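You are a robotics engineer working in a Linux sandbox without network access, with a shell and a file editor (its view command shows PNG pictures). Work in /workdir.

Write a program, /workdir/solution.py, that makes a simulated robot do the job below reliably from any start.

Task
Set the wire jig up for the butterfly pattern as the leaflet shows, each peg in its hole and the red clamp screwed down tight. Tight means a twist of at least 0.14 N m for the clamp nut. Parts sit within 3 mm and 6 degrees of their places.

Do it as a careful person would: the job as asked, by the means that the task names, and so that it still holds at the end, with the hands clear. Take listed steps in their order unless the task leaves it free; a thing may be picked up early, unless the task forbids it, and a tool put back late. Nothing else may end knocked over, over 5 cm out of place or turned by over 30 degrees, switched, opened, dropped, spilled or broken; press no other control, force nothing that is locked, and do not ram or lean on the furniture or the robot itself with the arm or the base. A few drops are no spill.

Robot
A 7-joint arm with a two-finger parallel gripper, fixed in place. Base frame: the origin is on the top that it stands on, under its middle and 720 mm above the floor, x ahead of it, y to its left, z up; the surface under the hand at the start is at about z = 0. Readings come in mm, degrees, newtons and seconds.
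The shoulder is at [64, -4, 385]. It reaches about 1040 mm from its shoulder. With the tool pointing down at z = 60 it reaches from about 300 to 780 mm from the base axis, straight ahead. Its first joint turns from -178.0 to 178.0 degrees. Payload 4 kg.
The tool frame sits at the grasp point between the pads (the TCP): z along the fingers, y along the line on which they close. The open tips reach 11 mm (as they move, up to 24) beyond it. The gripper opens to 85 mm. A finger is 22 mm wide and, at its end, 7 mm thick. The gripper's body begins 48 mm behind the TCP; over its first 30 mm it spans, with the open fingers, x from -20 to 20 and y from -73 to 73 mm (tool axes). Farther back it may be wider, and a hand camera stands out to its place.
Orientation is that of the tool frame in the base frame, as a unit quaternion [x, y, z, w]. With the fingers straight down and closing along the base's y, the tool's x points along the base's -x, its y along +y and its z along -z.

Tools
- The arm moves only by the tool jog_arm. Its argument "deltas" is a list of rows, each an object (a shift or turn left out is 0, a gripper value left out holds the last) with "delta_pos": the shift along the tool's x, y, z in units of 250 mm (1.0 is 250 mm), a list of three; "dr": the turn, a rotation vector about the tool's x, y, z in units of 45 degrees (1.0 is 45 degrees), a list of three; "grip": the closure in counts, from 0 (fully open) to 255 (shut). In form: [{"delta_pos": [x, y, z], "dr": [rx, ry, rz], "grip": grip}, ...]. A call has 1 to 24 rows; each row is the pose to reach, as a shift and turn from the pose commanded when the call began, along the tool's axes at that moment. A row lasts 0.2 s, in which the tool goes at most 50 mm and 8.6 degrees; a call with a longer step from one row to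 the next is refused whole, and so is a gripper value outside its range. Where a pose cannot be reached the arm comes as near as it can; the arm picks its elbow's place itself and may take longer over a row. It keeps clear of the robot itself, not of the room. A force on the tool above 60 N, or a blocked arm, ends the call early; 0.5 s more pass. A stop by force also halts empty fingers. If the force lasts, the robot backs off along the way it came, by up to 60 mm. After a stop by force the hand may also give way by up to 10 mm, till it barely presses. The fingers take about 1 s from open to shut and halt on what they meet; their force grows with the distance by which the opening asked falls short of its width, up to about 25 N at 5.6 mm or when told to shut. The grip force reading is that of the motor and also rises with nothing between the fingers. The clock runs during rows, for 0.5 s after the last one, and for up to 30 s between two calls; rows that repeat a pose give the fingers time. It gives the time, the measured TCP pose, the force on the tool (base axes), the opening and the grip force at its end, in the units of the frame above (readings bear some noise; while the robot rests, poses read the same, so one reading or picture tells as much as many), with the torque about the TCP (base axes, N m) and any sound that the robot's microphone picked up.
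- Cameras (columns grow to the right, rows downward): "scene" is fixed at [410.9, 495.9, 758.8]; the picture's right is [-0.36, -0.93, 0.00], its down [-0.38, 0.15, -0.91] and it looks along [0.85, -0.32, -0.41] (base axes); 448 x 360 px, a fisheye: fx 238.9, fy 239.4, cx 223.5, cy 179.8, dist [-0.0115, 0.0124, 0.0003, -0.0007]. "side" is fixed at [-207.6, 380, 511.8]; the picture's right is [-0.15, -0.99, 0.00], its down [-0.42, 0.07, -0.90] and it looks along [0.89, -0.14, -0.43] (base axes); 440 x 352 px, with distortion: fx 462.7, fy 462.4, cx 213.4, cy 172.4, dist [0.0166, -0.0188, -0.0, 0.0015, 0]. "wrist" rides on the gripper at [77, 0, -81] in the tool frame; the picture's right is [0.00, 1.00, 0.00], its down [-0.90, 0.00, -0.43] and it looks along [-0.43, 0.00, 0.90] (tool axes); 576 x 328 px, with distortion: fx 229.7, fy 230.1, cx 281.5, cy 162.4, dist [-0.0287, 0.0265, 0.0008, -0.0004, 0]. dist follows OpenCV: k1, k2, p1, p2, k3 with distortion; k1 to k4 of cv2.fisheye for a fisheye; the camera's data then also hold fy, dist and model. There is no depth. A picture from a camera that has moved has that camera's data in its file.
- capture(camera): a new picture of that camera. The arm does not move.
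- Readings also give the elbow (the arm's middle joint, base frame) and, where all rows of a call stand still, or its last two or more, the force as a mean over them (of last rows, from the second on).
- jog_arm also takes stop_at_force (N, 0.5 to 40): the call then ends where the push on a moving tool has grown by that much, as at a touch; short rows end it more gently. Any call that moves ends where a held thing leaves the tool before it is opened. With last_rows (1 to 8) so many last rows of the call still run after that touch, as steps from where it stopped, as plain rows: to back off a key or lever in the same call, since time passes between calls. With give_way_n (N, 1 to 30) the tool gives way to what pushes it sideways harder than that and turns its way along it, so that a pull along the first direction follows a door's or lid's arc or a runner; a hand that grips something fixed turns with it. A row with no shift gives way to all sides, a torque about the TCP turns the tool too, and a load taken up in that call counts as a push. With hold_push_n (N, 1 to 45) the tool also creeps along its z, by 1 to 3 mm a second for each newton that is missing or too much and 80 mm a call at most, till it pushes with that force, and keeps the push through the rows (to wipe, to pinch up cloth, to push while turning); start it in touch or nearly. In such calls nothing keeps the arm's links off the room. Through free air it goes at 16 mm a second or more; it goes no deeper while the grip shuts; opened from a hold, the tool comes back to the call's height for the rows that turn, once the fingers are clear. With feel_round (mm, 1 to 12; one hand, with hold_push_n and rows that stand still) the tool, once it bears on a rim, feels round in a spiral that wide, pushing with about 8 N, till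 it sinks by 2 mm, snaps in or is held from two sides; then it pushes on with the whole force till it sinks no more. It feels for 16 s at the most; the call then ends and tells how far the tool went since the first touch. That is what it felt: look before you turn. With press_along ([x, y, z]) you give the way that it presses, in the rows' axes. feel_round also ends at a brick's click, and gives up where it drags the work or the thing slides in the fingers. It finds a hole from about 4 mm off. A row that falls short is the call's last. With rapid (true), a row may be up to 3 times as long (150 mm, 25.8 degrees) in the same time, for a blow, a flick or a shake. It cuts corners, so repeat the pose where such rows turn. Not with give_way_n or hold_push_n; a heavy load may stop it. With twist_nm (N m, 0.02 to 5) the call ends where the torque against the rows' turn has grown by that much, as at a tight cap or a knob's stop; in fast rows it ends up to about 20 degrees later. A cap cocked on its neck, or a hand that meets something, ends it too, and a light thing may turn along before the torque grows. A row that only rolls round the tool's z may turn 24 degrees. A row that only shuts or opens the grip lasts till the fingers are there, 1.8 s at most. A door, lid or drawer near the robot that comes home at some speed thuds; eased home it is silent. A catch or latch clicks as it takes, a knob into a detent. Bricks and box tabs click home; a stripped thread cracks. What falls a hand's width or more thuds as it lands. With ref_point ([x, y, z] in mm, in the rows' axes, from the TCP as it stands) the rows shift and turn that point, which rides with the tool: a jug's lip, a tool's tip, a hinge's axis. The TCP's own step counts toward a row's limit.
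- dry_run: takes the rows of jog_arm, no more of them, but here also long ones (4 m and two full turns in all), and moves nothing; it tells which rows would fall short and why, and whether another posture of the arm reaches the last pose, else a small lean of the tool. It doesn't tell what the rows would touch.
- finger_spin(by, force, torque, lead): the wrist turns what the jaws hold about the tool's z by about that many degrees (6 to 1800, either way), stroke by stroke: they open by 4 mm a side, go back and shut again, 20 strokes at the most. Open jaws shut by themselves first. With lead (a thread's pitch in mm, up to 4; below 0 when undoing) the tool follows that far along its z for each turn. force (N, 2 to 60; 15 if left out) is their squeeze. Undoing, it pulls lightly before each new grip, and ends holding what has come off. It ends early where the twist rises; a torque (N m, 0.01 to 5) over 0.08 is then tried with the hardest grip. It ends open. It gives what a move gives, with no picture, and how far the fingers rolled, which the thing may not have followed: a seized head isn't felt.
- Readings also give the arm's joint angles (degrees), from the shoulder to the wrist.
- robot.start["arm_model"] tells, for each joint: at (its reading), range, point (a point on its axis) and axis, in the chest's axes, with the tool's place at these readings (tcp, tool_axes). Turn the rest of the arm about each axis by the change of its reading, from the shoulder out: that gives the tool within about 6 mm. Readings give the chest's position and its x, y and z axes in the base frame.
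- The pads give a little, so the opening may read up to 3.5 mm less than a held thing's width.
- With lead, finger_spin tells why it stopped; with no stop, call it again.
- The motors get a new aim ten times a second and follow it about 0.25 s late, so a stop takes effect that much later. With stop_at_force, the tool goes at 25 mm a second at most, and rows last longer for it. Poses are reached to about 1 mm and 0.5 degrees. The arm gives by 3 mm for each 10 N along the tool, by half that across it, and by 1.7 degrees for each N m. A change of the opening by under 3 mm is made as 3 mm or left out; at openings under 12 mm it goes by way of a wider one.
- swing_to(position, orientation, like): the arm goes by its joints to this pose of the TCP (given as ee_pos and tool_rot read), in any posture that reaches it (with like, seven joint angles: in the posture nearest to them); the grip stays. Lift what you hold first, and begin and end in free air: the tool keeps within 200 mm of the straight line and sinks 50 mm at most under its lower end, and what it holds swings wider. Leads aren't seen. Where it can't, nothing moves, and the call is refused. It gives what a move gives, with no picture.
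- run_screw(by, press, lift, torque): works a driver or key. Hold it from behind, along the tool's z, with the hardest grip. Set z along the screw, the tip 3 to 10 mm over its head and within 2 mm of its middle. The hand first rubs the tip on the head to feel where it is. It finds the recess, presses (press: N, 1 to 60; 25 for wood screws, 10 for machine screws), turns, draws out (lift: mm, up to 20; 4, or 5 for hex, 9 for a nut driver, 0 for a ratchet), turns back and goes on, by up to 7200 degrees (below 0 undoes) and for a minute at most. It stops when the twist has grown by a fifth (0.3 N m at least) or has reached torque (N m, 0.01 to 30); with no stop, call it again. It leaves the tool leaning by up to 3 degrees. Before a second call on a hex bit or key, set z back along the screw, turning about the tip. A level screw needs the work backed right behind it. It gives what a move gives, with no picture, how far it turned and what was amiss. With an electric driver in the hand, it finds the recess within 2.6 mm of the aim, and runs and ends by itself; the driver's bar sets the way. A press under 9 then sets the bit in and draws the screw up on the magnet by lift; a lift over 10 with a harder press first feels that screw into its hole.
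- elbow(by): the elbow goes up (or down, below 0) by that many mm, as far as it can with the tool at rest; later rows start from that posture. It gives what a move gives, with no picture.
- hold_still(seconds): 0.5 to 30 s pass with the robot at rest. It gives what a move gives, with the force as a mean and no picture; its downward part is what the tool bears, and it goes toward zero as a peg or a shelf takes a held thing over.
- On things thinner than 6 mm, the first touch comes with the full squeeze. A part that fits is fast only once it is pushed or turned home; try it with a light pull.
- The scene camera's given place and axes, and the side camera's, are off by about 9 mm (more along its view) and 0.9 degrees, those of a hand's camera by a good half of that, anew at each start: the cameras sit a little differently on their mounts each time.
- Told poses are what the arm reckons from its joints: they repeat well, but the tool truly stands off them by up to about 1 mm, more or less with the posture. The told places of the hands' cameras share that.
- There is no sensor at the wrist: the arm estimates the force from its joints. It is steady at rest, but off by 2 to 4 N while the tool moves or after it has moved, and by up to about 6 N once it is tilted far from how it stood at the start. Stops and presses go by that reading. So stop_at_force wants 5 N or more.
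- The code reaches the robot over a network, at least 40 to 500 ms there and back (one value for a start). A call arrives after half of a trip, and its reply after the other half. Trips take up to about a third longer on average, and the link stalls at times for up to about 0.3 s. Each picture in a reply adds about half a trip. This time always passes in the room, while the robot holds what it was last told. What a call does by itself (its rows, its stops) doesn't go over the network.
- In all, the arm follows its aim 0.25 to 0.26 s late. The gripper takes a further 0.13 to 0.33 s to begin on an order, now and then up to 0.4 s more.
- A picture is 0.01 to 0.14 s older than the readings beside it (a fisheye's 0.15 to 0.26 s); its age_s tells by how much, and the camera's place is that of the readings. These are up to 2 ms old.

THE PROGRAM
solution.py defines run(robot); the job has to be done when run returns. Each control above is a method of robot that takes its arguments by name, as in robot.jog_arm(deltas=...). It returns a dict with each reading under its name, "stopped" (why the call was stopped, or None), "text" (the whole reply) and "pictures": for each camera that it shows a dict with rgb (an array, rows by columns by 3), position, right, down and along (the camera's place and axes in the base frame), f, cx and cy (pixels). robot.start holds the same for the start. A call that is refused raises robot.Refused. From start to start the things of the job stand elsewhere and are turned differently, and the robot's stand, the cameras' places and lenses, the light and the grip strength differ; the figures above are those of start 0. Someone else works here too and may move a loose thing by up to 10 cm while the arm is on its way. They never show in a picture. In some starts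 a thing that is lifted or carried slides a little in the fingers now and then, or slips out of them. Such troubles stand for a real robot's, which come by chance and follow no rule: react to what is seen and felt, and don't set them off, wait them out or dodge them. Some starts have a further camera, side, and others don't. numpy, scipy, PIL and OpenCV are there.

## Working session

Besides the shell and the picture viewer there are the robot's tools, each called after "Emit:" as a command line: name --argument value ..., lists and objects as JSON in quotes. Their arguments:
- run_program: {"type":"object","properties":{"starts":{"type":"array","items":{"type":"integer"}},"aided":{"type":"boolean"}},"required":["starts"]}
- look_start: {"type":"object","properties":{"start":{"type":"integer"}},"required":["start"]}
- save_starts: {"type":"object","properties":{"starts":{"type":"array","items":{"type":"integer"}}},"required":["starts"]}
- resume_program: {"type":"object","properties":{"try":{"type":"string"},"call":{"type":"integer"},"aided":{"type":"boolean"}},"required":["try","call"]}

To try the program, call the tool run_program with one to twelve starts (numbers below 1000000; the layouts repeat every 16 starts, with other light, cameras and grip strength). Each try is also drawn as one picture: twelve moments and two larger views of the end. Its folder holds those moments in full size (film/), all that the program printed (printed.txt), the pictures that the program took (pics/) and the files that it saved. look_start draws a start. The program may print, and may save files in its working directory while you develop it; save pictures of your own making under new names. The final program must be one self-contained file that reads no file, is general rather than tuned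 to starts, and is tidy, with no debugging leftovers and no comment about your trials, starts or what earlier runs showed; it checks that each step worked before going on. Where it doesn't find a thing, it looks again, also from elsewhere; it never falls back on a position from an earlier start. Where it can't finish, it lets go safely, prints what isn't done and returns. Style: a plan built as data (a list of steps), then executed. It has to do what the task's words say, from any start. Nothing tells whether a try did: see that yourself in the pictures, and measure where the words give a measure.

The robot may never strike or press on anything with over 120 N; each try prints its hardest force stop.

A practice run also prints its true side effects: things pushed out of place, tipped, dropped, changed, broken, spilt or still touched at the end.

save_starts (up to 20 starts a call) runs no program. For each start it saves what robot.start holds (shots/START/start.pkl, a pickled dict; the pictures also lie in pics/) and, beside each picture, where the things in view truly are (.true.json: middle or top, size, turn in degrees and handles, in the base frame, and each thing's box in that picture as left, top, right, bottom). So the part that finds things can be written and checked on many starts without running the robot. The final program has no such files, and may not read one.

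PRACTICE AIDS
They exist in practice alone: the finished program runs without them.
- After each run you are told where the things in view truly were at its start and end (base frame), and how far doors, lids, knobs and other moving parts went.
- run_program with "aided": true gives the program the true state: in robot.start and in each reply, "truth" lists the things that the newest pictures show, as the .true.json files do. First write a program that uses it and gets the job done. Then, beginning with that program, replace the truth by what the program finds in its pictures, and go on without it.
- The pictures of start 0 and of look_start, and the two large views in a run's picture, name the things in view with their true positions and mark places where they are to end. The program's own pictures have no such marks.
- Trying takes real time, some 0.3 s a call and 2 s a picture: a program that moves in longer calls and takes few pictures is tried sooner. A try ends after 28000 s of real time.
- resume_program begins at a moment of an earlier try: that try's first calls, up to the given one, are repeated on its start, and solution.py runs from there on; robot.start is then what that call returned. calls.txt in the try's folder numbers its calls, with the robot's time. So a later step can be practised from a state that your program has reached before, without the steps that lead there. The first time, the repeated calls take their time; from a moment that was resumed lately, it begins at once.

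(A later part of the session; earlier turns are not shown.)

```bash
cd /workdir && ls && wc -l src/*.py && cat build.sh && cat src/a_head.py src/b_arm.py
```

```text
base.py
build.sh
cal.pkl
drift.py
ds.py
ed.py
exp1.py
exp2.py
exp3.py
exp4.py
exp5.py
exp6.py
exp7.py
exp8.py
feel.py
lg.py
main.py
old
pics
runs
shots
solution.py
src
stand.pkl
start0
t1.py
t10.py
t11.py
t12.py
t13.py
t14.py
t15.py
t16.py
t17.py
t18.py
t19.py
t2.py
t20.py
t21.py
t22.py
t23.py
t24.py
t25.py
t3.py
t4.py
t5.py
t6.py
t7.py
t8.py
t9.py
view
vis.py
x1.py
x2.py
x3.py
x4.py
  155 src/a_head.py
  162 src/b_arm.py
  242 src/c_view.py
  223 src/d_parts.py
  259 src/e_plan.py
  469 src/f_job.py
   59 src/z_dev.py
 1569 total
#!/bin/bash
cd /workdir
cat src/a_head.py src/b_arm.py src/c_view.py src/d_parts.py src/e_plan.py src/f_job.py > main.py
if [ "$1" = final ]; then cp main.py solution.py; else cat main.py $1 src/z_dev.py > solution.py; fi
python3 -c "import ast;ast.parse(open('solution.py').read())"
"""Sets the wire jig up for the butterfly pattern: twelve pegs, the red clamp, and its nut screwed down tight.

The hand camera is calibrated on the plate's grid of holes. Each part is found by fitting its outline to pictures, taken
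under a force guard, aimed at its place from a fresh picture of the plate, and checked in place before the next one.
A part that slips away is searched for, and turned upright if it lies on its side.

Lengths are in mm, angles in degrees. The plate's frame lies in the middle of the grid, on the plate's top, with y
toward the stud.
"""
from dataclasses import dataclass
from functools import cache, cached_property
from itertools import cycle, product, takewhile

import cv2
import numpy as np
from scipy.optimize import least_squares
from scipy.spatial import cKDTree
from scipy.spatial.transform import Rotation


# ---------------------------------------------------------------------------------------------- the kit and the plan

@dataclass(frozen=True)
class Kind:
    """A kind of part. Its frame lies in the middle of its body, with z up as it is fitted."""
    name: str
    paint: str
    length: float
    width: float
    height: float
    engaged: float          # a part that stops less than this above its seat has entered
    shank: float = 0.0
    bores: tuple = ()       # (place along x, radius)

    @property
    def round(self):
        return self.length == self.width

    @cached_property
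    def hull(self):
        """Points that span its body and its shank."""
        rim = [(np.cos(a), np.sin(a)) for a in np.arange(16) * np.pi / 8] if self.round else product((1, -1), repeat=2)
        body = np.array([(x, y, z) for x, y in rim for z in (1, -1)]) * [self.length, self.width, self.height] / 2
        return np.r_[body, [[0, 0, -self.height / 2 - self.shank]]]


@dataclass(frozen=True)
class Step:
    action: str
    kind: Kind
    seat: tuple             # where the part's middle is to be, in the plate's frame

    def __str__(self):
        return f'{self.action} the {self.kind.name} at {self.seat[:2]}'


LARGE = Kind('large peg', 'white', 28, 28, 20, engaged=8, shank=12)
MEDIUM = Kind('medium peg', 'blue', 18, 18, 20, engaged=8, shank=12)
SMALL = Kind('small peg', 'brass', 12, 12, 20, engaged=8, shank=12)
CLAMP = Kind('clamp', 'red', 48, 18, 10, engaged=3.5, bores=((-16, 2.65), (0, 3.75), (16, 2.65)))
NUT = Kind('clamp nut', 'brass', 22, 22, 12, engaged=2.5, bores=((0, 3.3),))
KINDS = (LARGE, MEDIUM, SMALL, CLAMP, NUT)
SHANK_RADIUS = 2.75

GRID, PITCH = (9, 6), 20.0
PLATE_MIDDLE, PLATE_HALF = (0, 14), (100, 84)
STUD, STUD_TOP, THREAD = (0, 81), 21.0, 1.0
RACK, REST, FELT, TABLE = -2.0, -12.0, -16.0, -40.0     # heights of what a part may lie on, from the plate's top
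TIGHT, SNUG = 0.165, 0.22                               # N m: the twist that must be felt, and that of the last pull

PLAN = [
    *(Step('fit', LARGE, (x, y, 10)) for x, y in [(60, -30), (-60, -30)]),
    *(Step('fit', MEDIUM, (x, y, 10)) for x, y in [(40, 50), (0, 30), (0, -10), (-40, 50)]),
    *(Step('fit', SMALL, (x, y, 10)) for x, y in [(80, 10), (40, 10), (20, -50), (-20, -50), (-40, 10), (-80, 10)]),
    Step('fit', CLAMP, (*STUD, 5)),
    Step('fit', NUT, (*STUD, 22)),
    Step('tighten', NUT, (*STUD, 16)),
]


class Stuck(Exception):
    """The job cannot go on."""


# ---------------------------------------------------------------------------------------------------------- geometry

AHEAD, LEFT, UP = np.eye(3)


def unit(v):
    return v / max(np.linalg.norm(v), 1e-9)


def turn(vector):
    return Rotation.from_rotvec(vector, degrees=True).as_matrix()


def turn_of(matrix):
    return Rotation.from_matrix(matrix).as_rotvec(degrees=True)


def heading(v):
    return np.degrees(np.arctan2(v[1], v[0]))


def wrapped(angle, period=360):
    return (angle + period / 2) % period - period / 2


def apart(a, b):
    """The level distance between points."""
    return np.linalg.norm(np.subtract(a, b)[..., :2], axis=-1)


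def flat_grid(half_x, half_y, spacing):
    """Points on a level grid about the origin, as an array (columns, rows, 3)."""
    x, y = (spacing * np.arange(-int(half / spacing), int(half / spacing) + 1) for half in (half_x, half_y))
    return np.stack(np.broadcast_arrays(x[:, None], y, 0.0), axis=-1)


class Pose:
    """A frame: its origin p and its axes R (columns)."""

    def __init__(self, p, R):
        self.p, self.R = np.asarray(p, float), R

    def place(self, local):
        return np.asarray(local, float) @ self.R.T + self.p

    def local(self, points):
        return (np.asarray(points, float) - self.p) @ self.R

    def times(self, other):
        return Pose(self.place(other.p), self.R @ other.R)

    def inverse(self):
        return Pose(-self.p @ self.R, self.R.T)

    def changed(self, change):
        return Pose(self.place(change[:3]), self.R @ turn(change[3:]))

    def offset_to(self, other):
        """The change, a shift and a turn in this frame, that leads to another."""
        return np.r_[self.local(other.p), turn_of(self.R.T @ other.R)]

    def raised(self, by):
        return Pose(self.p + by * UP, self.R)

    def levelled(self, height):
        return Pose([*self.p[:2], height], turn(heading(self.R[:, 0]) * UP))

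    def flipped(self):
        return Pose(self.p, self.R @ turn(180 * AHEAD))


# ----------------------------------------------------------------------------------------------------------- the arm

FINGER_HALF = 11.0


def hand_axes(facing, lean=0.0):
    """The hand pointing down with its camera toward `facing`; a positive lean swings the fingers that way, too."""
    (sf, sl), (cf, cl) = np.sin(np.radians([facing, lean])), np.cos(np.radians([facing, lean]))
    return np.array([[cf * cl, sf, cf * sl], [sf * cl, -cf, sf * sl], [sl, 0, -cl]])


def finger_reach(opening):
    """How far the fingertips stand beyond the TCP; they swing on links."""
    return 24 - 57 + np.sqrt(57 ** 2 - (opening / 2 - 5) ** 2)


def grip_counts(opening):
    return int(np.interp(opening, [0, 8, 17.8, 28, 38.1, 52.1, 85], [255, 230, 200, 170, 140, 100, 0]))


@cache
def hand_points(opening):
    """Points on the fingers, the gripper's body, the camera and the wrist, in the tool frame."""
    tip, gap = finger_reach(opening), opening / 2
    backs = np.r_[0:24:3, 24:48:5]
    halves, thicknesses = (np.interp(backs, (0, 7, 14, 22, 32, 45), sizes)
                           for sizes in ((11, 11, 11, 11, 14, 20), (7, 8, 11, 14, 22, 30)))
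    slices = [(tip - back, (-half, half), (gap, gap + thick)) for back, half, thick in zip(backs, halves, thicknesses)]
    slices += [(z, (-20, 20), (0, min(opening // 2 + 45, 73))) for z in (-36, -48, -63, -78)]
    slices += [(z, (-40, 40), (0, 36)) for z in (-85, -110, -200)]
    slices += [(z, xs, (0, 14)) for z, xs in ((-75, (-65, -35)), (-76, (66, 89)), (-98, (45, 99)))]
    slices += [(-140, (40, 70), (0, 45))]
    return np.array([[x, side * y, z] for z, xs, ys in slices for side in (1, -1)
                     for x in np.linspace(*xs, 5) for y in np.linspace(*ys, 2 if ys[0] else ys[1] // 12 + 2)])


class Arm:
    """Moves the hand between poses in the base frame, and knows in which of them the arm is at ease."""

    def __init__(self, robot):
        self.robot = robot
        model = robot.start['arm_model']
        joints = np.array(model['point']) + robot.start['chest position']
        self.shoulder = np.array([*joints[0, :2], joints[1, 2]])
        self.upper_arm = np.linalg.norm(joints[3] - joints[1])
        self.forearm = np.linalg.norm(joints[5] - joints[3])
        self.wrist = np.linalg.norm(np.subtract(model['tcp'], model['point'][5]))
        self.mounts = []
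        self.adopt(robot.start)

    def adopt(self, reading):
        self.reading = reading
        self.pose = self.measured

    @property
    def measured(self):
        return Pose(self.reading['ee_pos'], Rotation.from_quat(self.reading['tool_rot']).as_matrix())

    @property
    def opening(self):
        return self.reading['grip_width']

    def bearing(self, point):
        return heading(point - self.shoulder)

    def forearm_axes(self, wrist):
        """The forearm's axes with the wrist at a point and the elbow up."""
        reach = wrist - self.shoulder
        span = np.linalg.norm(reach)
        cosine = (self.forearm ** 2 + span ** 2 - self.upper_arm ** 2) / (2 * self.forearm * span)
        return hand_axes(heading(reach), 90 + np.degrees(np.arcsin(reach[2] / span) - np.arccos(max(-1, min(cosine, 1)))))

    def stance(self, pose):
        """A pose as the wrist's place and its joints' angles: swing, bend and roll."""
        wrist = pose.p - self.wrist * pose.R[:, 2]
        R = self.forearm_axes(wrist).T @ pose.R
        return np.array([*wrist, heading(-R[:, 2]), np.degrees(np.arccos(min(R[2, 2], 1))), heading(R[2])])

    def pose_in(self, stance):
        wrist, (swing, bend, roll) = stance[:3], stance[3:]
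        R = self.forearm_axes(wrist) @ turn(swing * UP) @ turn(-bend * LEFT) @ turn(-roll * UP)
        return Pose(wrist + self.wrist * R[:, 2], R)

    def strain(self, pose):
        """How far the wrist is from ease in a pose; endless where a joint comes near its limit."""
        *wrist, swing, bend, roll = self.stance(pose)
        reached = 290 < np.linalg.norm(wrist - self.shoulder) < self.upper_arm + self.forearm - 18
        if not reached or abs(swing) > 135 or abs(roll) > 155 or not 7 < bend < 108:
            return np.inf
        return max(0, 20 - bend, bend - 100) + max(0, abs(swing) - 115, abs(roll) - 135) / 2

    def path(self, start, end, stride=40):
        """Poses from start to end, one to a row: straight, or in a wide turn with the wrist's joints going evenly."""
        a, b = self.stance(start), self.stance(end)
        roll = self.reading['joint angles'][6]
        if abs(roll) > 120 and abs(a[5] - roll) > 180:
            a[5] += np.copysign(360, roll)
        change = start.offset_to(end)
        count = 1
        while True:
            poses = [start.changed(share * change) if np.linalg.norm(change[3:]) < 20 else self.pose_in(a + share * (b - a))
                     for share in np.linspace(0, 1, count + 1)]
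            steps = np.reshape([u.offset_to(v) for u, v in zip(poses, poses[1:])], (-1, 2, 3))
            longest = np.max(np.linalg.norm(steps, axis=2) / [stride, 8])
            if longest < 1:
                return poses[1:]
            count = int(count * longest) + 1

    def move(self, *stops, opening=None, stride=40, settle=0, **options):
        """Goes through the poses, keeping the elbow up in wide turns. Gives the reason if the robot stopped short."""
        ends = [self.pose, *stops]
        poses = [pose for start, end in zip(ends, stops) for pose in self.path(start, end, stride)]
        poses += [ends[-1]] * settle
        grip = {} if opening is None else {'grip': grip_counts(opening)}
        while poses:
            offsets = list(takewhile(lambda o: np.linalg.norm(o[3:]) < 50, map(self.pose.offset_to, poses[:24])))
            if np.linalg.norm(offsets[-1][3:]) > 20:
                self.raise_elbow()
            rows = [{'delta_pos': (o[:3] / 250).tolist(), 'dr': (o[3:] / 45).tolist(), **grip} for o in offsets]
            self.reading = self.robot.jog_arm(deltas=rows, **options)
            self.pose, *poses = poses[len(rows) - 1:]
            if self.reading['stopped'] or np.linalg.norm(self.measured.p - self.pose.p) > 4:
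                self.adopt(self.reading)
                return self.reading['stopped'] or 'it fell short'
        return None

    def grip(self, opening):
        self.move(opening=opening, settle=1)

    def feel_for_hole(self, radius):
        """Presses down and feels round. Tells whether the held part ended up caught."""
        self.move(settle=3, hold_push_n=10, feel_round=radius, press_along=(-self.pose.R[2]).tolist())
        self.adopt(self.reading)
        caught = 'held from two sides' in (self.reading['stopped'] or '')
        if not self.reading['stopped']:
            self.regain_aim()
        return caught

    def regain_aim(self):
        """Makes the commanded pose the measured one again after the robot has steered by itself."""
        self.adopt(self.robot.swing_to(position=(self.measured.p + 0.5 * UP).tolist(),
                                       orientation=self.reading['tool_rot'], like=self.reading['joint angles']))

    def raise_elbow(self):
        """Left to itself, the elbow sinks sideways as the hand turns, and might meet the wall."""
        if abs(self.reading['joint angles'][2]) > 20:
            self.reading = self.robot.elbow(by=300)

    def picture(self):
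        """A picture at rest. Its camera's place is steadier than the readings, so the hand's pose is taken from it."""
        picture = self.robot.capture(camera='wrist')['pictures']['wrist']
        camera = told_camera(picture)
        self.mounts.append(self.measured.inverse().times(camera))
        self.pose = camera.times(self.mount.inverse())
        return picture

    @property
    def mount(self):
        return Pose(np.mean([mount.p for mount in self.mounts], axis=0),
                    Rotation.from_matrix([mount.R for mount in self.mounts]).mean().as_matrix())
```

```bash
cd /workdir && cat src/e_plan.py
```

```text
# ---------------------------------------------------------------------------------------------------- planning grips

LEAFLET_HEIGHT, LEAFLET_SLOPE = 280.0, 2.5
NEARNESS_COSTS = (100, 50, 20, 8)               # of passing 0, 1, 2 and 3 mm from something
GAP_COSTS = {14: 0, 9: 10, 5: 35}               # by how much the open fingers stand wider than the part
SLIDES, RISES = range(-14, 15, 2), (0, 3, 6)    # of the hand, from a centred and deep grip
SLIGHT_LEANS, ALL_LEANS = range(-26, 27, 2), range(-60, 61, 5)
DROP = 7.0                                      # from so high at most a part may be let onto the felt
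CHEAP, ROUNDABOUT, HOPELESS = 130, 250, 500     # costs of ways


class Relief:
    """How high things stand on and around the board, in cells of 1 mm."""

    def __init__(self, board, half, plate, views, parts):
        self.board, self.half = board, half
        self.cells = flat_grid(*half + 30, 1)
        points = board.place(self.cells)
        self.inset = np.min(half - np.abs(self.cells[..., :2]), axis=-1)
        covered = cv2.medianBlur(np.uint8(paint_seen(views, 'felt', points) < 0.5), 5)
        racks = cv2.morphologyEx(covered, cv2.MORPH_OPEN, np.ones((37, 37))) > 0
        height = np.select([self.inset < -8, racks & (self.inset > 6)], [TABLE, RACK], FELT)
        on_plate = plate.local(points)[..., :2]
        height[np.all(np.abs(on_plate - PLATE_MIDDLE) <= PLATE_HALF, axis=-1)] = 0
        self.raised = cv2.erode(np.uint8(height >= RACK), np.ones((3, 3))) > 0
        height[np.all(np.abs(on_plate - STUD) < (19, 3), axis=-1)] = STUD_TOP / 3
        height[apart(on_plate, STUD) < 4] = STUD_TOP
        height += plate.p[2]
        for part in parts:
            hull = part.pose.place(part.kind.hull)
            footprint = cv2.convexHull(np.int32(np.transpose(self.index(hull))[:, ::-1]))
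            under = cv2.fillConvexPoly(np.zeros(height.shape, np.uint8), footprint, 1) > 0
            height[under] = np.maximum(height[under], hull[:, 2].max())
        self.heights = np.dstack([cv2.dilate(height, cv2.getStructuringElement(cv2.MORPH_ELLIPSE, (2 * r + 1,) * 2))
                                  for r in range(len(NEARNESS_COSTS))])

    def index(self, points):
        index = np.round(self.board.local(points) - self.cells[0, 0]).astype(int)
        return tuple(np.clip(index[..., axis], 0, self.cells.shape[axis] - 1) for axis in (0, 1))

    def hides(self, points, eye):
        """Whether the plate or a rack stands between points near the felt and an eye."""
        depth = self.board.p[2] + RACK - FELT - 1 - points[..., 2]
        hidden = depth > 3
        rays = eye - points[hidden]
        hidden[hidden] = self.raised[self.index(points[hidden] + rays * depth[hidden][:, None] / rays[:, 2:])]
        return hidden

    def leaflet(self, points):
        """The height of the leaflet at the points. It leans back from the board's edge opposite the stud."""
        behind = -self.half[1] - self.board.local(points)[..., 1]
        return self.board.p[2] + TABLE - FELT + np.clip(LEAFLET_SLOPE * behind, 0, LEAFLET_HEIGHT)

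    def crowding(self, places, points):
        """The cost of how near a body, given as points about its place, comes to things at each of the places."""
        lowest = points + places[np.argmin(places[:, 2])]
        top = np.maximum(self.leaflet(lowest) + 40, self.heights[..., 0].max())
        points = places[:, None] + points[lowest[:, 2] < top]
        heights = np.maximum(self.heights[self.index(points)], self.leaflet(points)[..., None])
        depths = np.max(heights - points[..., 2:], axis=1, initial=0)
        return np.minimum(depths / 2, 1) @ NEARNESS_COSTS + 20 * depths[:, 0]

    def free_spots(self, count):
        """Roomy places on bare felt. Those far from the base come first, since the hand can lean most there."""
        bare = (self.heights[..., 0] < self.board.p[2] + 1) & (self.inset > 0)
        room = cv2.distanceTransform(np.uint8(bare), cv2.DIST_L2, 5)
        worth = np.where(room > 20, room + apart(self.board.place(self.cells), 0) / 12, -np.inf)
        spots = []
        while len(spots) < count and worth.max() > -np.inf:
            cell = self.cells.reshape(-1, 3)[np.argmax(worth)]
            spots.append(self.board.place(cell))
            worth[apart(self.cells, cell) < 80] = -np.inf
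        return spots


@dataclass
class Line:
    """A level line along which the fingers can close on a part."""
    heading: float
    span: float             # the part's size between the fingers
    middle: np.ndarray
    contact: np.ndarray     # points that the pads should cover
    cost: float = 0.0
    square: bool = True     # whether the part keeps its pose when it is squeezed


@dataclass
class Grasp:
    hand: Pose
    held: Pose              # the part's pose in the hand's frame
    lean: float
    span: float
    opening: float
    square: bool
    cost: float


@dataclass
class Way:
    grasp: Grasp
    put: Pose               # the hand's pose for putting the part down
    cost: float
    direct: bool = True


def axis_points(find, length):
    return find.pose.place(np.outer(np.linspace(-0.475, 0.475, 20), length * UP))


def square_lines(find):
    kind, middle, R = find.kind, find.pose.p, find.pose.R
    contact = axis_points(find, kind.height)
    if not kind.round:
        return [Line(heading(R[:, axis]), span, middle, contact, cost + 200 * abs(R[2, axis]))
                for axis, span, cost in ((1, kind.width, 0), (0, kind.length, 40)) if abs(R[2, axis]) < 0.7]
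    if find.flat:
        return [Line(angle, kind.width, middle, contact) for angle in range(0, 180, 15)]
    lines = [Line(heading(R[:, 2]) + 90, kind.width, middle, contact)]
    if abs(R[2, 2]) < 0.1:
        middle = find.pose.place(-kind.shank / 2 * UP)
        end_face = middle + np.outer(np.linspace(-2, 2, 5), UP)
        lines.append(Line(heading(R[:, 2]), kind.height + kind.shank, middle, end_face, 40))
    return lines


def oblique_lines(find):
    hull = find.kind.hull @ find.pose.R.T
    lines = []
    for angle in range(0, 180, 10):
        way = hand_axes(angle)[:, 0]
        low, high = (hull @ way).min(), (hull @ way).max()
        lines.append(Line(angle, high - low, find.pose.p + (low + high) / 2 * way, axis_points(find, find.kind.height),
                          cost=130 if find.flat and find.kind.shank else 30, square=False))
    return lines


def laid_on_side(find):
    """Whether a part is to lie on its side when it is laid on the felt, as a peg must, or else flat."""
    return bool(find.kind.shank) or not find.flat


def layings(find, grasp):
    """The leans at which a held part can be laid down, each with the part's heading from the hand's."""
    if not grasp.square:
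        return [(grasp.lean, 0)]
    side = laid_on_side(find)
    leans = grasp.lean, wrapped(heading([-grasp.held.R[2, 2], grasp.held.R[0, 2]]) + 90, 180)
    turned = [(lean, hand_axes(0, lean) @ grasp.held.R) for lean in leans if abs(lean) <= 60.5]
    return [(lean, heading(R[:, 2 * side])) for lean, R in turned if abs(abs(R[2, 2]) - (not side)) < 0.05]


class Planner:
    """Chooses how to take a part and how to hold the hand when putting it down."""

    def __init__(self, arm, relief, failed):
        self.arm, self.relief, self.failed = arm, relief, failed

    def stance_cost(self, hand):
        twist = wrapped(heading(hand.R[:, 1]) + 90 - self.arm.bearing(hand.p))
        return 0.15 * abs(twist) + 4 * self.arm.strain(hand)

    def grasps_along(self, find, line, facing, lean):
        """The grasps of a part with the hand turned one way."""
        R, tip = hand_axes(facing, lean), finger_reach(line.span)
        centred = line.middle - (tip - 7) * R[:, 2]
        floor = find.pose.p[2] - find.drop + (2.5 if find.flat else 1.3)
        centred[2] = max(centred[2], floor - tip * R[2, 2] + FINGER_HALF * abs(R[2, 0]))
        cost = self.stance_cost(Pose(centred, R)) + line.cost + 0.7 * abs(lean)
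        if cost > HOPELESS:
            return
        offsets = np.array(list(product(SLIDES, RISES)))
        places = centred + offsets @ [hand_axes(facing)[:, 0], UP]
        x, _, z = np.moveaxis((line.contact - places[:, None]) @ R, -1, 0)
        hold = np.mean((np.abs(x) < FINGER_HALF - 1) & (z < tip - 0.5), axis=1)
        costs = cost + 60 * np.maximum(0, 0.7 - hold) + np.abs(offsets) @ [2 if find.flat else 0.5, 4]
        for other in self.failed:
            costs += 60 * (np.linalg.norm(places - other.p, axis=1) < 5) * (np.trace(R.T @ other.R) > 2.95)
        places, costs = places[hold > 0.3], costs[hold > 0.3]
        if not len(places):
            return
        by_gap = [costs + gap_cost + self.relief.crowding(places, hand_points(round(line.span) + gap) @ R.T)
                  for gap, gap_cost in GAP_COSTS.items()]
        for place, cost, choice in zip(places, np.min(by_gap, axis=0), np.argmin(by_gap, axis=0)):
            if cost < min(HOPELESS, np.min(by_gap) + 40):
                hand, opening = Pose(place, R), line.span + list(GAP_COSTS)[choice]
                yield Grasp(hand, hand.inverse().times(find.pose), lean, line.span, opening, line.square, cost)

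    def grasps(self, find, lines, leans):
        """The possible grasps of a part, cheapest first."""
        return sorted((grasp for line, side, lean in product(lines, (90, -90), leans)
                       for grasp in self.grasps_along(find, line, line.heading + side, lean)), key=lambda g: g.cost)

    def cheapest(self, grasps, puts_for, limit=HOPELESS):
        """The best way to take a part with one of the grasps and to put it down, or None."""
        best = None
        for grasp in grasps:
            if grasp.cost >= limit:
                break
            for middle, facing, lean in puts_for(grasp):
                R = hand_axes(facing, lean)
                put = Pose(middle - R @ grasp.held.p, R)
                cost = grasp.cost + self.stance_cost(put) + 0.3 * abs(lean)
                if cost < limit:
                    cost += self.relief.crowding(put.p[None], hand_points(round(grasp.span) + 10) @ R.T)[0]
                if cost < limit:
                    best, limit = Way(grasp, put, cost), cost
        return best

    def to_seat(self, find, seat, limit=HOPELESS):
        """A way to take a part straight to its seat, turning it upright about the line of the grip."""
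        def puts_for(grasp):
            axis = grasp.held.R[:, 2]
            lean = heading([-axis[2], axis[0]])
            lean = lean if find.kind.shank else wrapped(lean, 180)
            first = heading(seat.R[:, 0]) + (0 if grasp.span == find.kind.width else 90)
            if abs(axis[1]) < 0.5 and abs(lean) <= 60.5:
                yield from ((seat.p, first + by, lean) for by in range(0, 360, 15 if find.kind.round else 180))

        grasps = self.grasps(find, square_lines(find), SLIGHT_LEANS if find.flat else ALL_LEANS)
        return self.cheapest(grasps, puts_for, limit)

    def by_way_of_felt(self, find, seat, limit):
        """A way to lay a part down on bare felt so that it can go to its seat from there."""
        grasps = [grasp for grasp in self.grasps(find, square_lines(find), ALL_LEANS) if layings(find, grasp)][:600]
        best = None
        for spot, direction in product(self.relief.free_spots(3), range(-90, 270, 45)):
            R = turn((direction + 90) * UP) @ turn(90 * AHEAD) if laid_on_side(find) else turn(direction * UP)
            there = Find(find.kind, Pose(spot, R))
            there.pose = there.pose.raised(there.drop)

            def puts_for(grasp):
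                return ((there.pose.p + DROP * UP, direction - by, lean) for lean, by in layings(find, grasp))

            first = self.cheapest(grasps, puts_for, limit - 80)
            second = first and self.to_seat(there, seat, limit - 40 - first.cost)
            if second:
                limit = first.cost + 40 + second.cost
                best = Way(first.grasp, first.put, limit, direct=False)
        return best

    def into_the_open(self, find, limit):
        """A way to get hold of an awkward part anyhow and to lay it on bare felt."""
        middles = [spot + (find.drop + DROP) * UP for spot in self.relief.free_spots(2)]

        def puts_for(grasp):
            return product(middles, range(0, 360, 30), [lean for lean, _ in layings(find, grasp)])

        grasps = self.grasps(find, square_lines(find) + oblique_lines(find), ALL_LEANS)
        way = self.cheapest(grasps, puts_for, limit - ROUNDABOUT)
        return way and Way(way.grasp, way.put, way.cost + ROUNDABOUT, direct=False)

    def best_way(self, find, seat):
        """The best way to bring a part to its seat or nearer to it, or None."""
        best = self.to_seat(find, seat)
        if not best or best.cost > CHEAP:
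            best = self.by_way_of_felt(find, seat, best.cost if best else HOPELESS) or best
        if not best or best.cost > ROUNDABOUT:
            best = self.into_the_open(find, best.cost if best else HOPELESS + ROUNDABOUT) or best
        return best
```

```bash
cd /workdir && cat src/f_job.py
```

```text
# ----------------------------------------------------------------------------------------------------------- the job

SEARCH_HEIGHT = 340.0
SEARCH_PLACES = [(480, 180), (400, 180), (570, 180), (480, 330), (480, 30), (380, 330), (380, 30)]
CALIBRATION_LOOKS = [(0, 10, 250), (80, 0, 210), (0, -18, 240), (-80, 0, 210), (-80, 22, 230), (60, 18, 230)]
SURVEY_LOOKS = [(-200, 0, 5, 260), (0, 0, 5, 260), (200, 0, 5, 260), (200, 70, -10, 230), (0, 70, -10, 230), (-200, 70, -10, 230)]
HEADROOM = 33.0         # what moves sideways stays this far above the plate
TOUCH = 7.0             # N
ATTEMPTS = 18           # at one part


class Job:
    def __init__(self, robot):
        self.robot, self.arm = robot, Arm(robot)
        self.mount_error, self.cast = np.zeros(6), np.ones(3)
        self.plate = self.board = self.relief = None
        self.surveyed = None    # the plate's frame when the overview was taken
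        self.overview, self.survey_twists = [], cycle((0, 45, -45))
        self.loose = []         # parts seen and not yet fitted, in the order in which to take them
        self.done = []          # steps
        self.failed = []        # poses of the hand at grasps that came to nothing
        self.load = None        # (kind, grasp) while a part is in the hand

    # moving and looking

    def body_points(self, opening):
        """Points on the hand and on what it holds, in the tool frame."""
        points = hand_points(round(opening))
        if self.load:
            kind, grasp = self.load
            points = np.r_[points, grasp.held.place(kind.hull)]
        return points

    def lift_needed(self, poses, opening):
        """By how much the poses have to be raised to pass over everything on the board and over the leaflet."""
        body = self.body_points(opening)
        points = np.concatenate([pose.place(body) for pose in poses])
        top = self.plate.p[2] + HEADROOM
        if self.relief:
            top = np.maximum(top, self.relief.leaflet(points))
        return max(0.0, np.max(top - points[:, 2]))

    def over(self, pose, opening):
        return pose.raised(self.lift_needed([pose], opening))

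    def travel(self, goal, opening=None):
        """Goes to a pose in free air, rising first if need be. Gives the reason if the robot stopped short."""
        arm = self.arm
        widest, stride = max(arm.opening, opening or 0), 20 if self.load else 40
        start = self.over(arm.pose, arm.opening)
        if start.p[2] > arm.pose.p[2] + 3:
            stopped = arm.move(start)
            if stopped:
                return stopped
        lift = self.lift_needed(arm.path(arm.pose, goal), widest)
        stops = [arm.pose.raised(lift), goal.raised(lift), goal] if lift > 4 else [goal]
        stopped = arm.move(*stops, opening=opening, stride=stride, settle=2)
        if stopped and not self.load:
            arm.raise_elbow()
            stopped = arm.move(goal.raised(lift), goal, opening=opening, settle=2)
        return stopped

    def view(self):
        picture = self.arm.picture()
        gap = self.arm.opening
        tips = self.arm.pose.place([[FINGER_HALF, side * gap / 2, finger_reach(gap)] for side in (1, -1)])
        return View(picture, tips, self.mount_error, self.cast, self.relief)

    def look(self, point, twist=0, lean=0, distance=190):
        """A view of a point with the camera `twist` from straight outward, from as near the wish as is possible."""
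        camera = self.arm.mount.changed(self.mount_error)
        sight = camera.place(distance * unit(np.array([0, -0.12, 1])))
        opening = None if self.load else 85
        options = product(range(-120, 121, 15), range(-30, 41, 5), (0, 40, 80))
        for by, tilt, back in sorted(options, key=lambda o: abs(o[0] - twist) + 2 * abs(o[1] - lean) + o[2]):
            R = hand_axes(self.arm.bearing(point) + by, tilt)
            hand = Pose(point - R @ (sight + back * camera.R[:, 2]), R)
            if not self.arm.strain(hand) and not self.lift_needed([hand], opening or self.arm.opening):
                self.travel(hand, opening)
                break
        return self.view()

    def look_round(self, point, distance=190, twists=(-75, 75, 0)):
        return [self.look(point, twist, -5, distance) for twist in twists]

    # the plate and the board

    def search_plate(self):
        """Looks over the bench from above until the whole plate shows."""
        arm = self.arm
        arm.move(arm.pose.raised(max(0, SEARCH_HEIGHT - arm.pose.p[2])))
        for twist, place in product((0, 50), SEARCH_PLACES):
            arm.move(Pose([*place, SEARCH_HEIGHT], hand_axes(twist, 10)), opening=None if self.load else 85, settle=2)
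            plate = find_plate(self.view(), self.plate.p[2] if self.plate else -TABLE)
            if plate:
                self.plate = plate.levelled(self.plate.p[2] if self.plate else plate.p[2])
                return
        raise Stuck('the plate was not found')

    def calibrate(self):
        for _ in range(3):
            self.search_plate()
            sightings = []
            for twist, lean, distance in CALIBRATION_LOOKS:
                square_on = wrapped(heading(self.plate.R[:, 0]) - self.arm.bearing(self.plate.p), 90)
                view = self.look(self.plate.p, twist + square_on, lean, distance)
                plate = find_plate(view, self.plate.p[2])
                if plate:
                    sightings.append((view, plate))
                    self.plate = plate.levelled(plate.p[2])
            if len(sightings) >= 4:
                mount_error, plate, misfit = calibrate(sightings)
                if misfit < 1.8:
                    self.mount_error, self.cast = mount_error, colour_cast(sightings)
                    self.plate = plate.levelled(plate.p[2])
                    return
        raise Stuck('the camera could not be calibrated on the plate')

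    def track_plate(self, view):
        """Updates the plate's place from a view. Gives its frame as seen there, or None if the view does not tell."""
        seen = follow_plate(view, self.plate) or find_plate(view, self.plate.p[2])
        if seen:
            self.plate = seen.levelled(self.plate.p[2])
        return seen

    def find_plate_again(self):
        for twist, distance in ((0, 260), (60, 300)):
            if self.track_plate(self.look(self.plate.p, twist, 10, distance)):
                return
        self.search_plate()
        self.track_plate(self.look(self.plate.p, 0, 10, 260))

    def seat(self, step):
        return Pose(self.plate.place(step.seat), self.plate.R)

    def fitted(self):
        return [Find(step.kind, self.seat(step)) for step in self.done]

    # finding parts

    def racked(self, find):
        """Whether a find is a peg that stands in a rack."""
        local = self.plate.local(find.pose.p)
        return bool(find.kind.shank and find.pose.R[2, 2] > 0.9 and abs(local[2] - find.drop - RACK) < 3.5
                    and np.any(np.abs(local[:2] - PLATE_MIDDLE) > PLATE_HALF))

    def unclaimed(self, kind, places):
        """Whether a part at each of the places would be another than the fitted parts of its colour."""
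        return np.all([apart(places, part.pose.p) > 0.45 * (part.kind.width + kind.width)
                       for part in self.fitted() if part.kind.paint == kind.paint], axis=0)

    def search(self, views, kinds, around, radius):
        """The parts of these kinds that the views show near a point, but for those that are fitted."""
        board, half = self.board
        cells = Pose([*around[:2], self.plate.p[2]], board.R).place(flat_grid(radius, min(radius, 280), 2).reshape(-1, 3))
        cells = cells[board.local(cells)[:, 1] > -half[1] - 25]
        off_plate = np.max(np.abs(self.plate.local(cells)[:, :2] - PLATE_MIDDLE) - PLATE_HALF, axis=1)
        off_board = np.max(np.abs(board.local(cells)[:, :2]) - half, axis=1)
        beside_plate = (off_plate > 0) & (off_board < 8)
        finds = []
        for kind in kinds:
            floors = {0: off_plate < 4, RACK: beside_plate & (off_board < -10), REST: beside_plate & (not kind.shank),
                      FELT: beside_plate, TABLE: off_board > 0}
            for (floor, where), (rise, orientations) in product(floors.items(), resting_ways(kind)):
                places = cells[where] + (floor + rise) * UP
                places = places[self.unclaimed(kind, places) & (paint_seen(views, kind.paint, places, 7) > 0.3)]
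                finds += [refined(views, find) for find in spot(views, kind, places, orientations, 7) if find.score > 0.2]
        for find in finds:
            find.score += 0.06 * self.racked(find)
        return distinct(views, [find for find in finds if find.worth_a_look], self.fitted())

    def wanted(self, kind):
        return sum(step.action == 'fit' and step.kind == kind and step not in self.done for step in PLAN)

    def survey(self):
        """Looks over the whole board and lists the parts that are still to be fitted, strays first."""
        self.find_plate_again()
        twist = next(self.survey_twists)
        middle = self.board[0].levelled(self.plate.p[2]) if self.board else self.plate
        self.overview = [self.look(middle.place([x, 0, 0]), twist + by, lean, distance)
                         for x, by, lean, distance in SURVEY_LOOKS]
        self.board, self.surveyed = find_board(self.overview, self.plate), self.plate
        self.relief = Relief(*self.board, self.plate, self.overview, [])
        for view in self.overview:
            view.relief = self.relief
        kinds = [kind for kind in KINDS if self.wanted(kind)]
        finds = self.search(self.overview, kinds, self.board[0].p, self.board[1][0] + 100)
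        self.loose = []
        for kind in kinds:
            same = [find for find in finds if find.kind == kind]
            likely, spare = same[:self.wanted(kind)], same[self.wanted(kind):][:2]
            self.loose += sorted(likely, key=lambda f: (self.racked(f), -self.plate.local(f.pose.p)[0]))
            self.loose += [Find(kind, find.pose) for find in spare]

    def settled(self, views, find):
        """Works out a find's height, its tilt and the end that its shank is at, from close views."""
        kind = find.kind
        find = refined(views, find, free_height=True)
        leaning = propped(views, find)
        if leaning:
            find = leaning
        else:
            local = self.plate.local(find.pose.p)
            floors = [0] if np.all(np.abs(local[:2] - PLATE_MIDDLE) < PLATE_HALF) else [RACK, FELT, TABLE]
            rises = [find.drop, find.drop + kind.shank * find.flat]
            error = min((floor + rise - local[2] for floor, rise in product(floors, rises)), key=abs)
            if abs(error) < 2.5:
                find = refined(views, Find(kind, find.pose.raised(error)))
        if kind.shank and find.flat:
            find.pose = Pose(find.pose.p, turn(180 * stands_on_head(views, kind, find.pose) * AHEAD))
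        elif kind.shank:
            find.pose = max(find.pose, find.pose.flipped(), key=lambda pose: shank_likeness(views, kind, pose))
        return find

    def examine(self, kind, point):
        """Looks closely round a point. Gives the likeliest part of a kind there (or None), the others, and the views."""
        for _ in range(2):
            views = self.look_round(point)
            self.track_plate(views[-1])
            rivals = [other for other in KINDS if other.paint == kind.paint and self.wanted(other)]
            finds = [find for find in self.search(views, rivals, point, 150) if find.credible]
            find = max((find for find in finds if find.kind == kind and apart(find.pose.p, point) < 125), default=None,
                       key=lambda f: f.score - apart(f.pose.p, point) / 1000 - 0.4 * self.racked(f))
            if not find or apart(find.pose.p, point) < 60 or self.racked(find):
                break
            point = find.pose.p
        return find and self.settled(views, find), [other for other in finds if other is not find], views

    def next_part(self, kind):
        """The next part of a kind to take, or None. Brings the relief round it up to date."""
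        if not any(find.kind == kind for find in self.loose) or apart(self.plate.p, self.surveyed.p) > 10:
            self.survey()
        hint = next((find for find in self.loose if find.kind == kind), None)
        if not hint:
            return None
        self.loose.remove(hint)
        find, others, views = (hint, [], []) if self.racked(hint) else self.examine(kind, hint.pose.p)
        if find:
            self.loose = [other for other in self.loose if apart(other.pose.p, find.pose.p) > 10]
            others += [part for part in self.loose if part.credible] + self.fitted()
            self.relief = Relief(*self.board, self.plate, self.overview + views, others)
        return find

    def note_missing(self, kind, point):
        """Makes the next search for a part of this kind begin at a point."""
        self.loose.insert(0, Find(kind, Pose([*point[:2], self.plate.p[2]], turn(90 * AHEAD))))

    # handling parts

    def holding(self):
        return -3.8 < self.arm.opening - self.load[1].span < 2 and self.arm.reading['gripper_force'] > 10

    def let_go(self, gap=10):
        """Opens the fingers and rises from what they held."""
        arm, span = self.arm, self.load[1].span if self.load else self.arm.opening
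        self.load = None
        arm.grip(min(span + gap, 85))
        arm.move(self.over(arm.pose.raised(25), arm.opening))

    def lower(self, goal, beyond=0.0):
        """Comes down on a pose from above till it touches something. Gives how far above the pose it stopped."""
        arm = self.arm
        arm.move(Pose([*goal.p[:2], arm.pose.p[2]], goal.R), goal.raised(-beyond),
                 stride=4, settle=1, stop_at_force=TOUCH)
        return arm.measured.p[2] - goal.p[2]

    def take(self, find, grasp):
        """Takes a part and lifts it clear. Tells whether it is in the hand."""
        arm, kind = self.arm, find.kind
        hover = self.over(grasp.hand.raised(45), grasp.opening)
        if self.travel(hover, grasp.opening):
            return False
        if abs(grasp.lean) < 30:
            earlier, find = find, spot_near([self.view()], kind, find.pose, 3)
            if not find.credible and find.score < 0.75 * earlier.score:
                return False
        hand = find.pose.times(grasp.held.inverse())
        if self.lower(hand) > 5 or apart(arm.measured.p, hand.p) > 2.5:
            return False
        if arm.reading['stopped']:
            arm.move(arm.pose.raised(0.8), settle=1)
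        arm.grip(0)
        self.load = kind, grasp
        if not grasp.square:
            grasp.span = max(arm.opening, 2 * SHANK_RADIUS)
        grasp.held = Pose([*hand.p[:2], arm.pose.p[2]], hand.R).inverse().times(find.pose)
        if not self.holding():
            return False
        stopped = arm.move(arm.pose.raised(16), stride=8) or arm.move(self.over(arm.pose, grasp.span))
        return not stopped and self.holding()

    def aim(self, step, held, axes):
        """Brings the hand over a seat. Gives the hand's pose with the part seated, from a fresh view, or None."""
        turned = self.plate.R.T @ axes
        for attempt in range(3):
            R = self.plate.R @ turned
            goal = Pose(self.seat(step).p - R @ held, R)
            if self.travel(self.over(goal.raised(40), self.arm.opening)) or self.load and not self.holding():
                return None
            seen = self.track_plate(self.view())
            if seen or attempt:
                R = self.plate.R @ turned
                fresh = Pose((seen or self.plate).place(step.seat) - R @ held, R)
                if apart(fresh.p, goal.p) < 8:
                    return fresh
            else:
                self.find_plate_again()
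        return None

    def insert(self, step, put):
        """Sets the held part into its seat, feeling for it if it does not go in at once."""
        arm, (kind, grasp) = self.arm, self.load
        for radius in (1.5, 4, 5, 7):
            goal = self.aim(step, grasp.held.p, put.R)
            if not goal:
                return
            short = first = self.lower(goal, beyond=4)
            caught = False
            for _ in range(2):
                if short < kind.engaged or not self.holding():
                    return
                before, caught = short, arm.feel_for_hole(radius) or caught
                short = arm.pose.p[2] - goal.p[2]
                if short > before - 2:
                    break
            if caught or short < max(kind.engaged, first - 3.5) or not self.holding():
                return

    def set_down(self):
        """Lowers whatever is still in the hand until it rests, and lets go."""
        if self.load and self.holding():
            self.lower(self.arm.pose.raised(self.plate.p[2] + TABLE - self.arm.pose.p[2]))
        self.let_go()

    def sits(self, step, views):
        """Whether views from several sides show a step's part in its seat, the right way up."""
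        kind, seat = step.kind, self.seat(step)
        find = spot_near(views, kind, seat, 4.5, free_height=True)
        if kind.shank:
            beside_hole = spot_near(views, kind, seat.raised(kind.shank), 15)
            if beside_hole.score > find.score or stands_on_head(views, kind, find.pose):
                return False
        off = seat.local(find.pose.p)
        askew = 0 if kind.round else wrapped(heading(find.pose.R[:, 0]) - heading(seat.R[:, 0]), 180)
        return find.credible and np.hypot(*off[:2]) < 2 and abs(off[2]) < 2.3 and abs(askew) < 4

    def check(self, step):
        """Looks whether a step's part is in its seat, and once more from other sides if it does not seem so."""
        for twists in ((60, -20), (-75, 75, 0)):
            views = self.look_round(self.seat(step).p, twists=twists)
            if not [view for view in views if self.track_plate(view)]:
                self.find_plate_again()
            if self.sits(step, views):
                return True
        return False

    # the actions of the plan

    def fit(self, step):
        arm, kind = self.arm, step.kind
        for _ in range(ATTEMPTS):
            find = self.next_part(kind)
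            if not find:
                continue
            way = Planner(arm, self.relief, self.failed).best_way(find, self.seat(step))
            if not way:
                print(f'No way to grip the {kind.name} where it lies.')
                continue
            grasp, put = way.grasp, way.put
            if not self.take(find, grasp):
                print(f'The {kind.name} did not come up in the hand.')
                self.failed.append(grasp.hand)
                self.set_down()
            elif way.direct:
                self.insert(step, put)
                if apart(arm.pose.p, self.seat(step).p) > 35 or arm.pose.p[2] > put.p[2] + 25:
                    print(f'The {kind.name} did not reach its place.')
                    self.set_down()
                else:
                    self.let_go()
                    if self.check(step):
                        return
                    print(f'The {kind.name} does not sit in its place.')
            else:
                print(f'Laying the {kind.name} on the felt for a better grip.')
                self.travel(self.over(put, grasp.span))
                self.set_down()
            self.note_missing(kind, arm.pose.place(grasp.held.p))
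        raise Stuck(f'the {kind.name} could not be fitted')

    def spin(self, by, torque):
        """Screws the nut on. Tells whether the twist rose to the torque."""
        self.arm.adopt(self.robot.finger_spin(by=by, force=15, torque=torque, lead=THREAD))
        return 'rose to the torque' in (self.arm.reading['stopped'] or '')

    def run_down(self, gap):
        """Turns the nut down over a gap and pulls it snug. Tells whether it is then felt to be tight."""
        left = 360 * (gap + 2) / THREAD
        while left > 20:
            rose = self.spin(min(left, 1080), TIGHT)
            left -= max(abs(self.arm.reading.get('fingers rolled', 1080)), 20)
            if rose:
                self.spin(30, SNUG)
                if self.spin(90, TIGHT):
                    return True
            elif self.arm.reading['stopped']:
                break
        return False

    def tighten(self, step):
        arm, kind = self.arm, step.kind
        started = PLAN[PLAN.index(step) - 1]
        gap = full_gap = started.seat[2] - step.seat[2]
        for _ in range(4):
            arm.grip(kind.width + 12)
            depth = finger_reach(kind.width) - kind.height / 2 + 3
            goal = self.aim(step, depth * UP, hand_axes(arm.bearing(self.seat(step).p)))
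            if goal and abs(self.lower(goal.raised(gap))) < 3:
                tight = self.run_down(gap)
                arm.regain_aim()
                self.let_go(gap=3)
                if tight and self.check(step):
                    return
            print('The nut is not down tight yet.')
            nut = spot_near(self.look_round(self.seat(step).p), kind, self.seat(step).raised(gap / 2), 6, True)
            gap = float(np.clip(nut.pose.p[2] - self.seat(step).p[2], 0, full_gap))
            if not nut.credible or apart(nut.pose.p, self.seat(step).p) > 3:
                self.redo(started)
                gap = full_gap
        raise Stuck('the nut could not be screwed down tight')

    def carry_out(self, step):
        getattr(self, step.action)(step)
        self.done.append(step)
        print(f'Done: {step}.')

    def redo(self, step):
        self.done = [other for other in self.done if other != step]
        self.note_missing(step.kind, self.seat(step).p)
        self.carry_out(step)

    def inspect(self):
        """Looks over the finished jig, and fits again any peg that has left its hole."""
        views = self.look_round(self.plate.p, 230)
        self.track_plate(views[-1])
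        for step in PLAN:
            if step.kind.shank and not self.sits(step, views) and not self.check(step):
                self.redo(step)

    def withdraw(self):
        if self.load:
            self.set_down()
        if self.plate:
            self.arm.move(self.over(self.arm.pose.raised(40), self.arm.opening))


def run(robot):
    job = Job(robot)
    try:
        job.calibrate()
        job.survey()
        for step in PLAN:
            job.carry_out(step)
        job.inspect()
    except (Stuck, robot.Refused) as trouble:
        print(f'Stopping: {trouble}')
    job.withdraw()
    left = [str(step) for step in PLAN if step not in job.done]
    print('Not done: ' + '; '.join(left) if left else 'The butterfly pattern is set up and the clamp is tight.')
```

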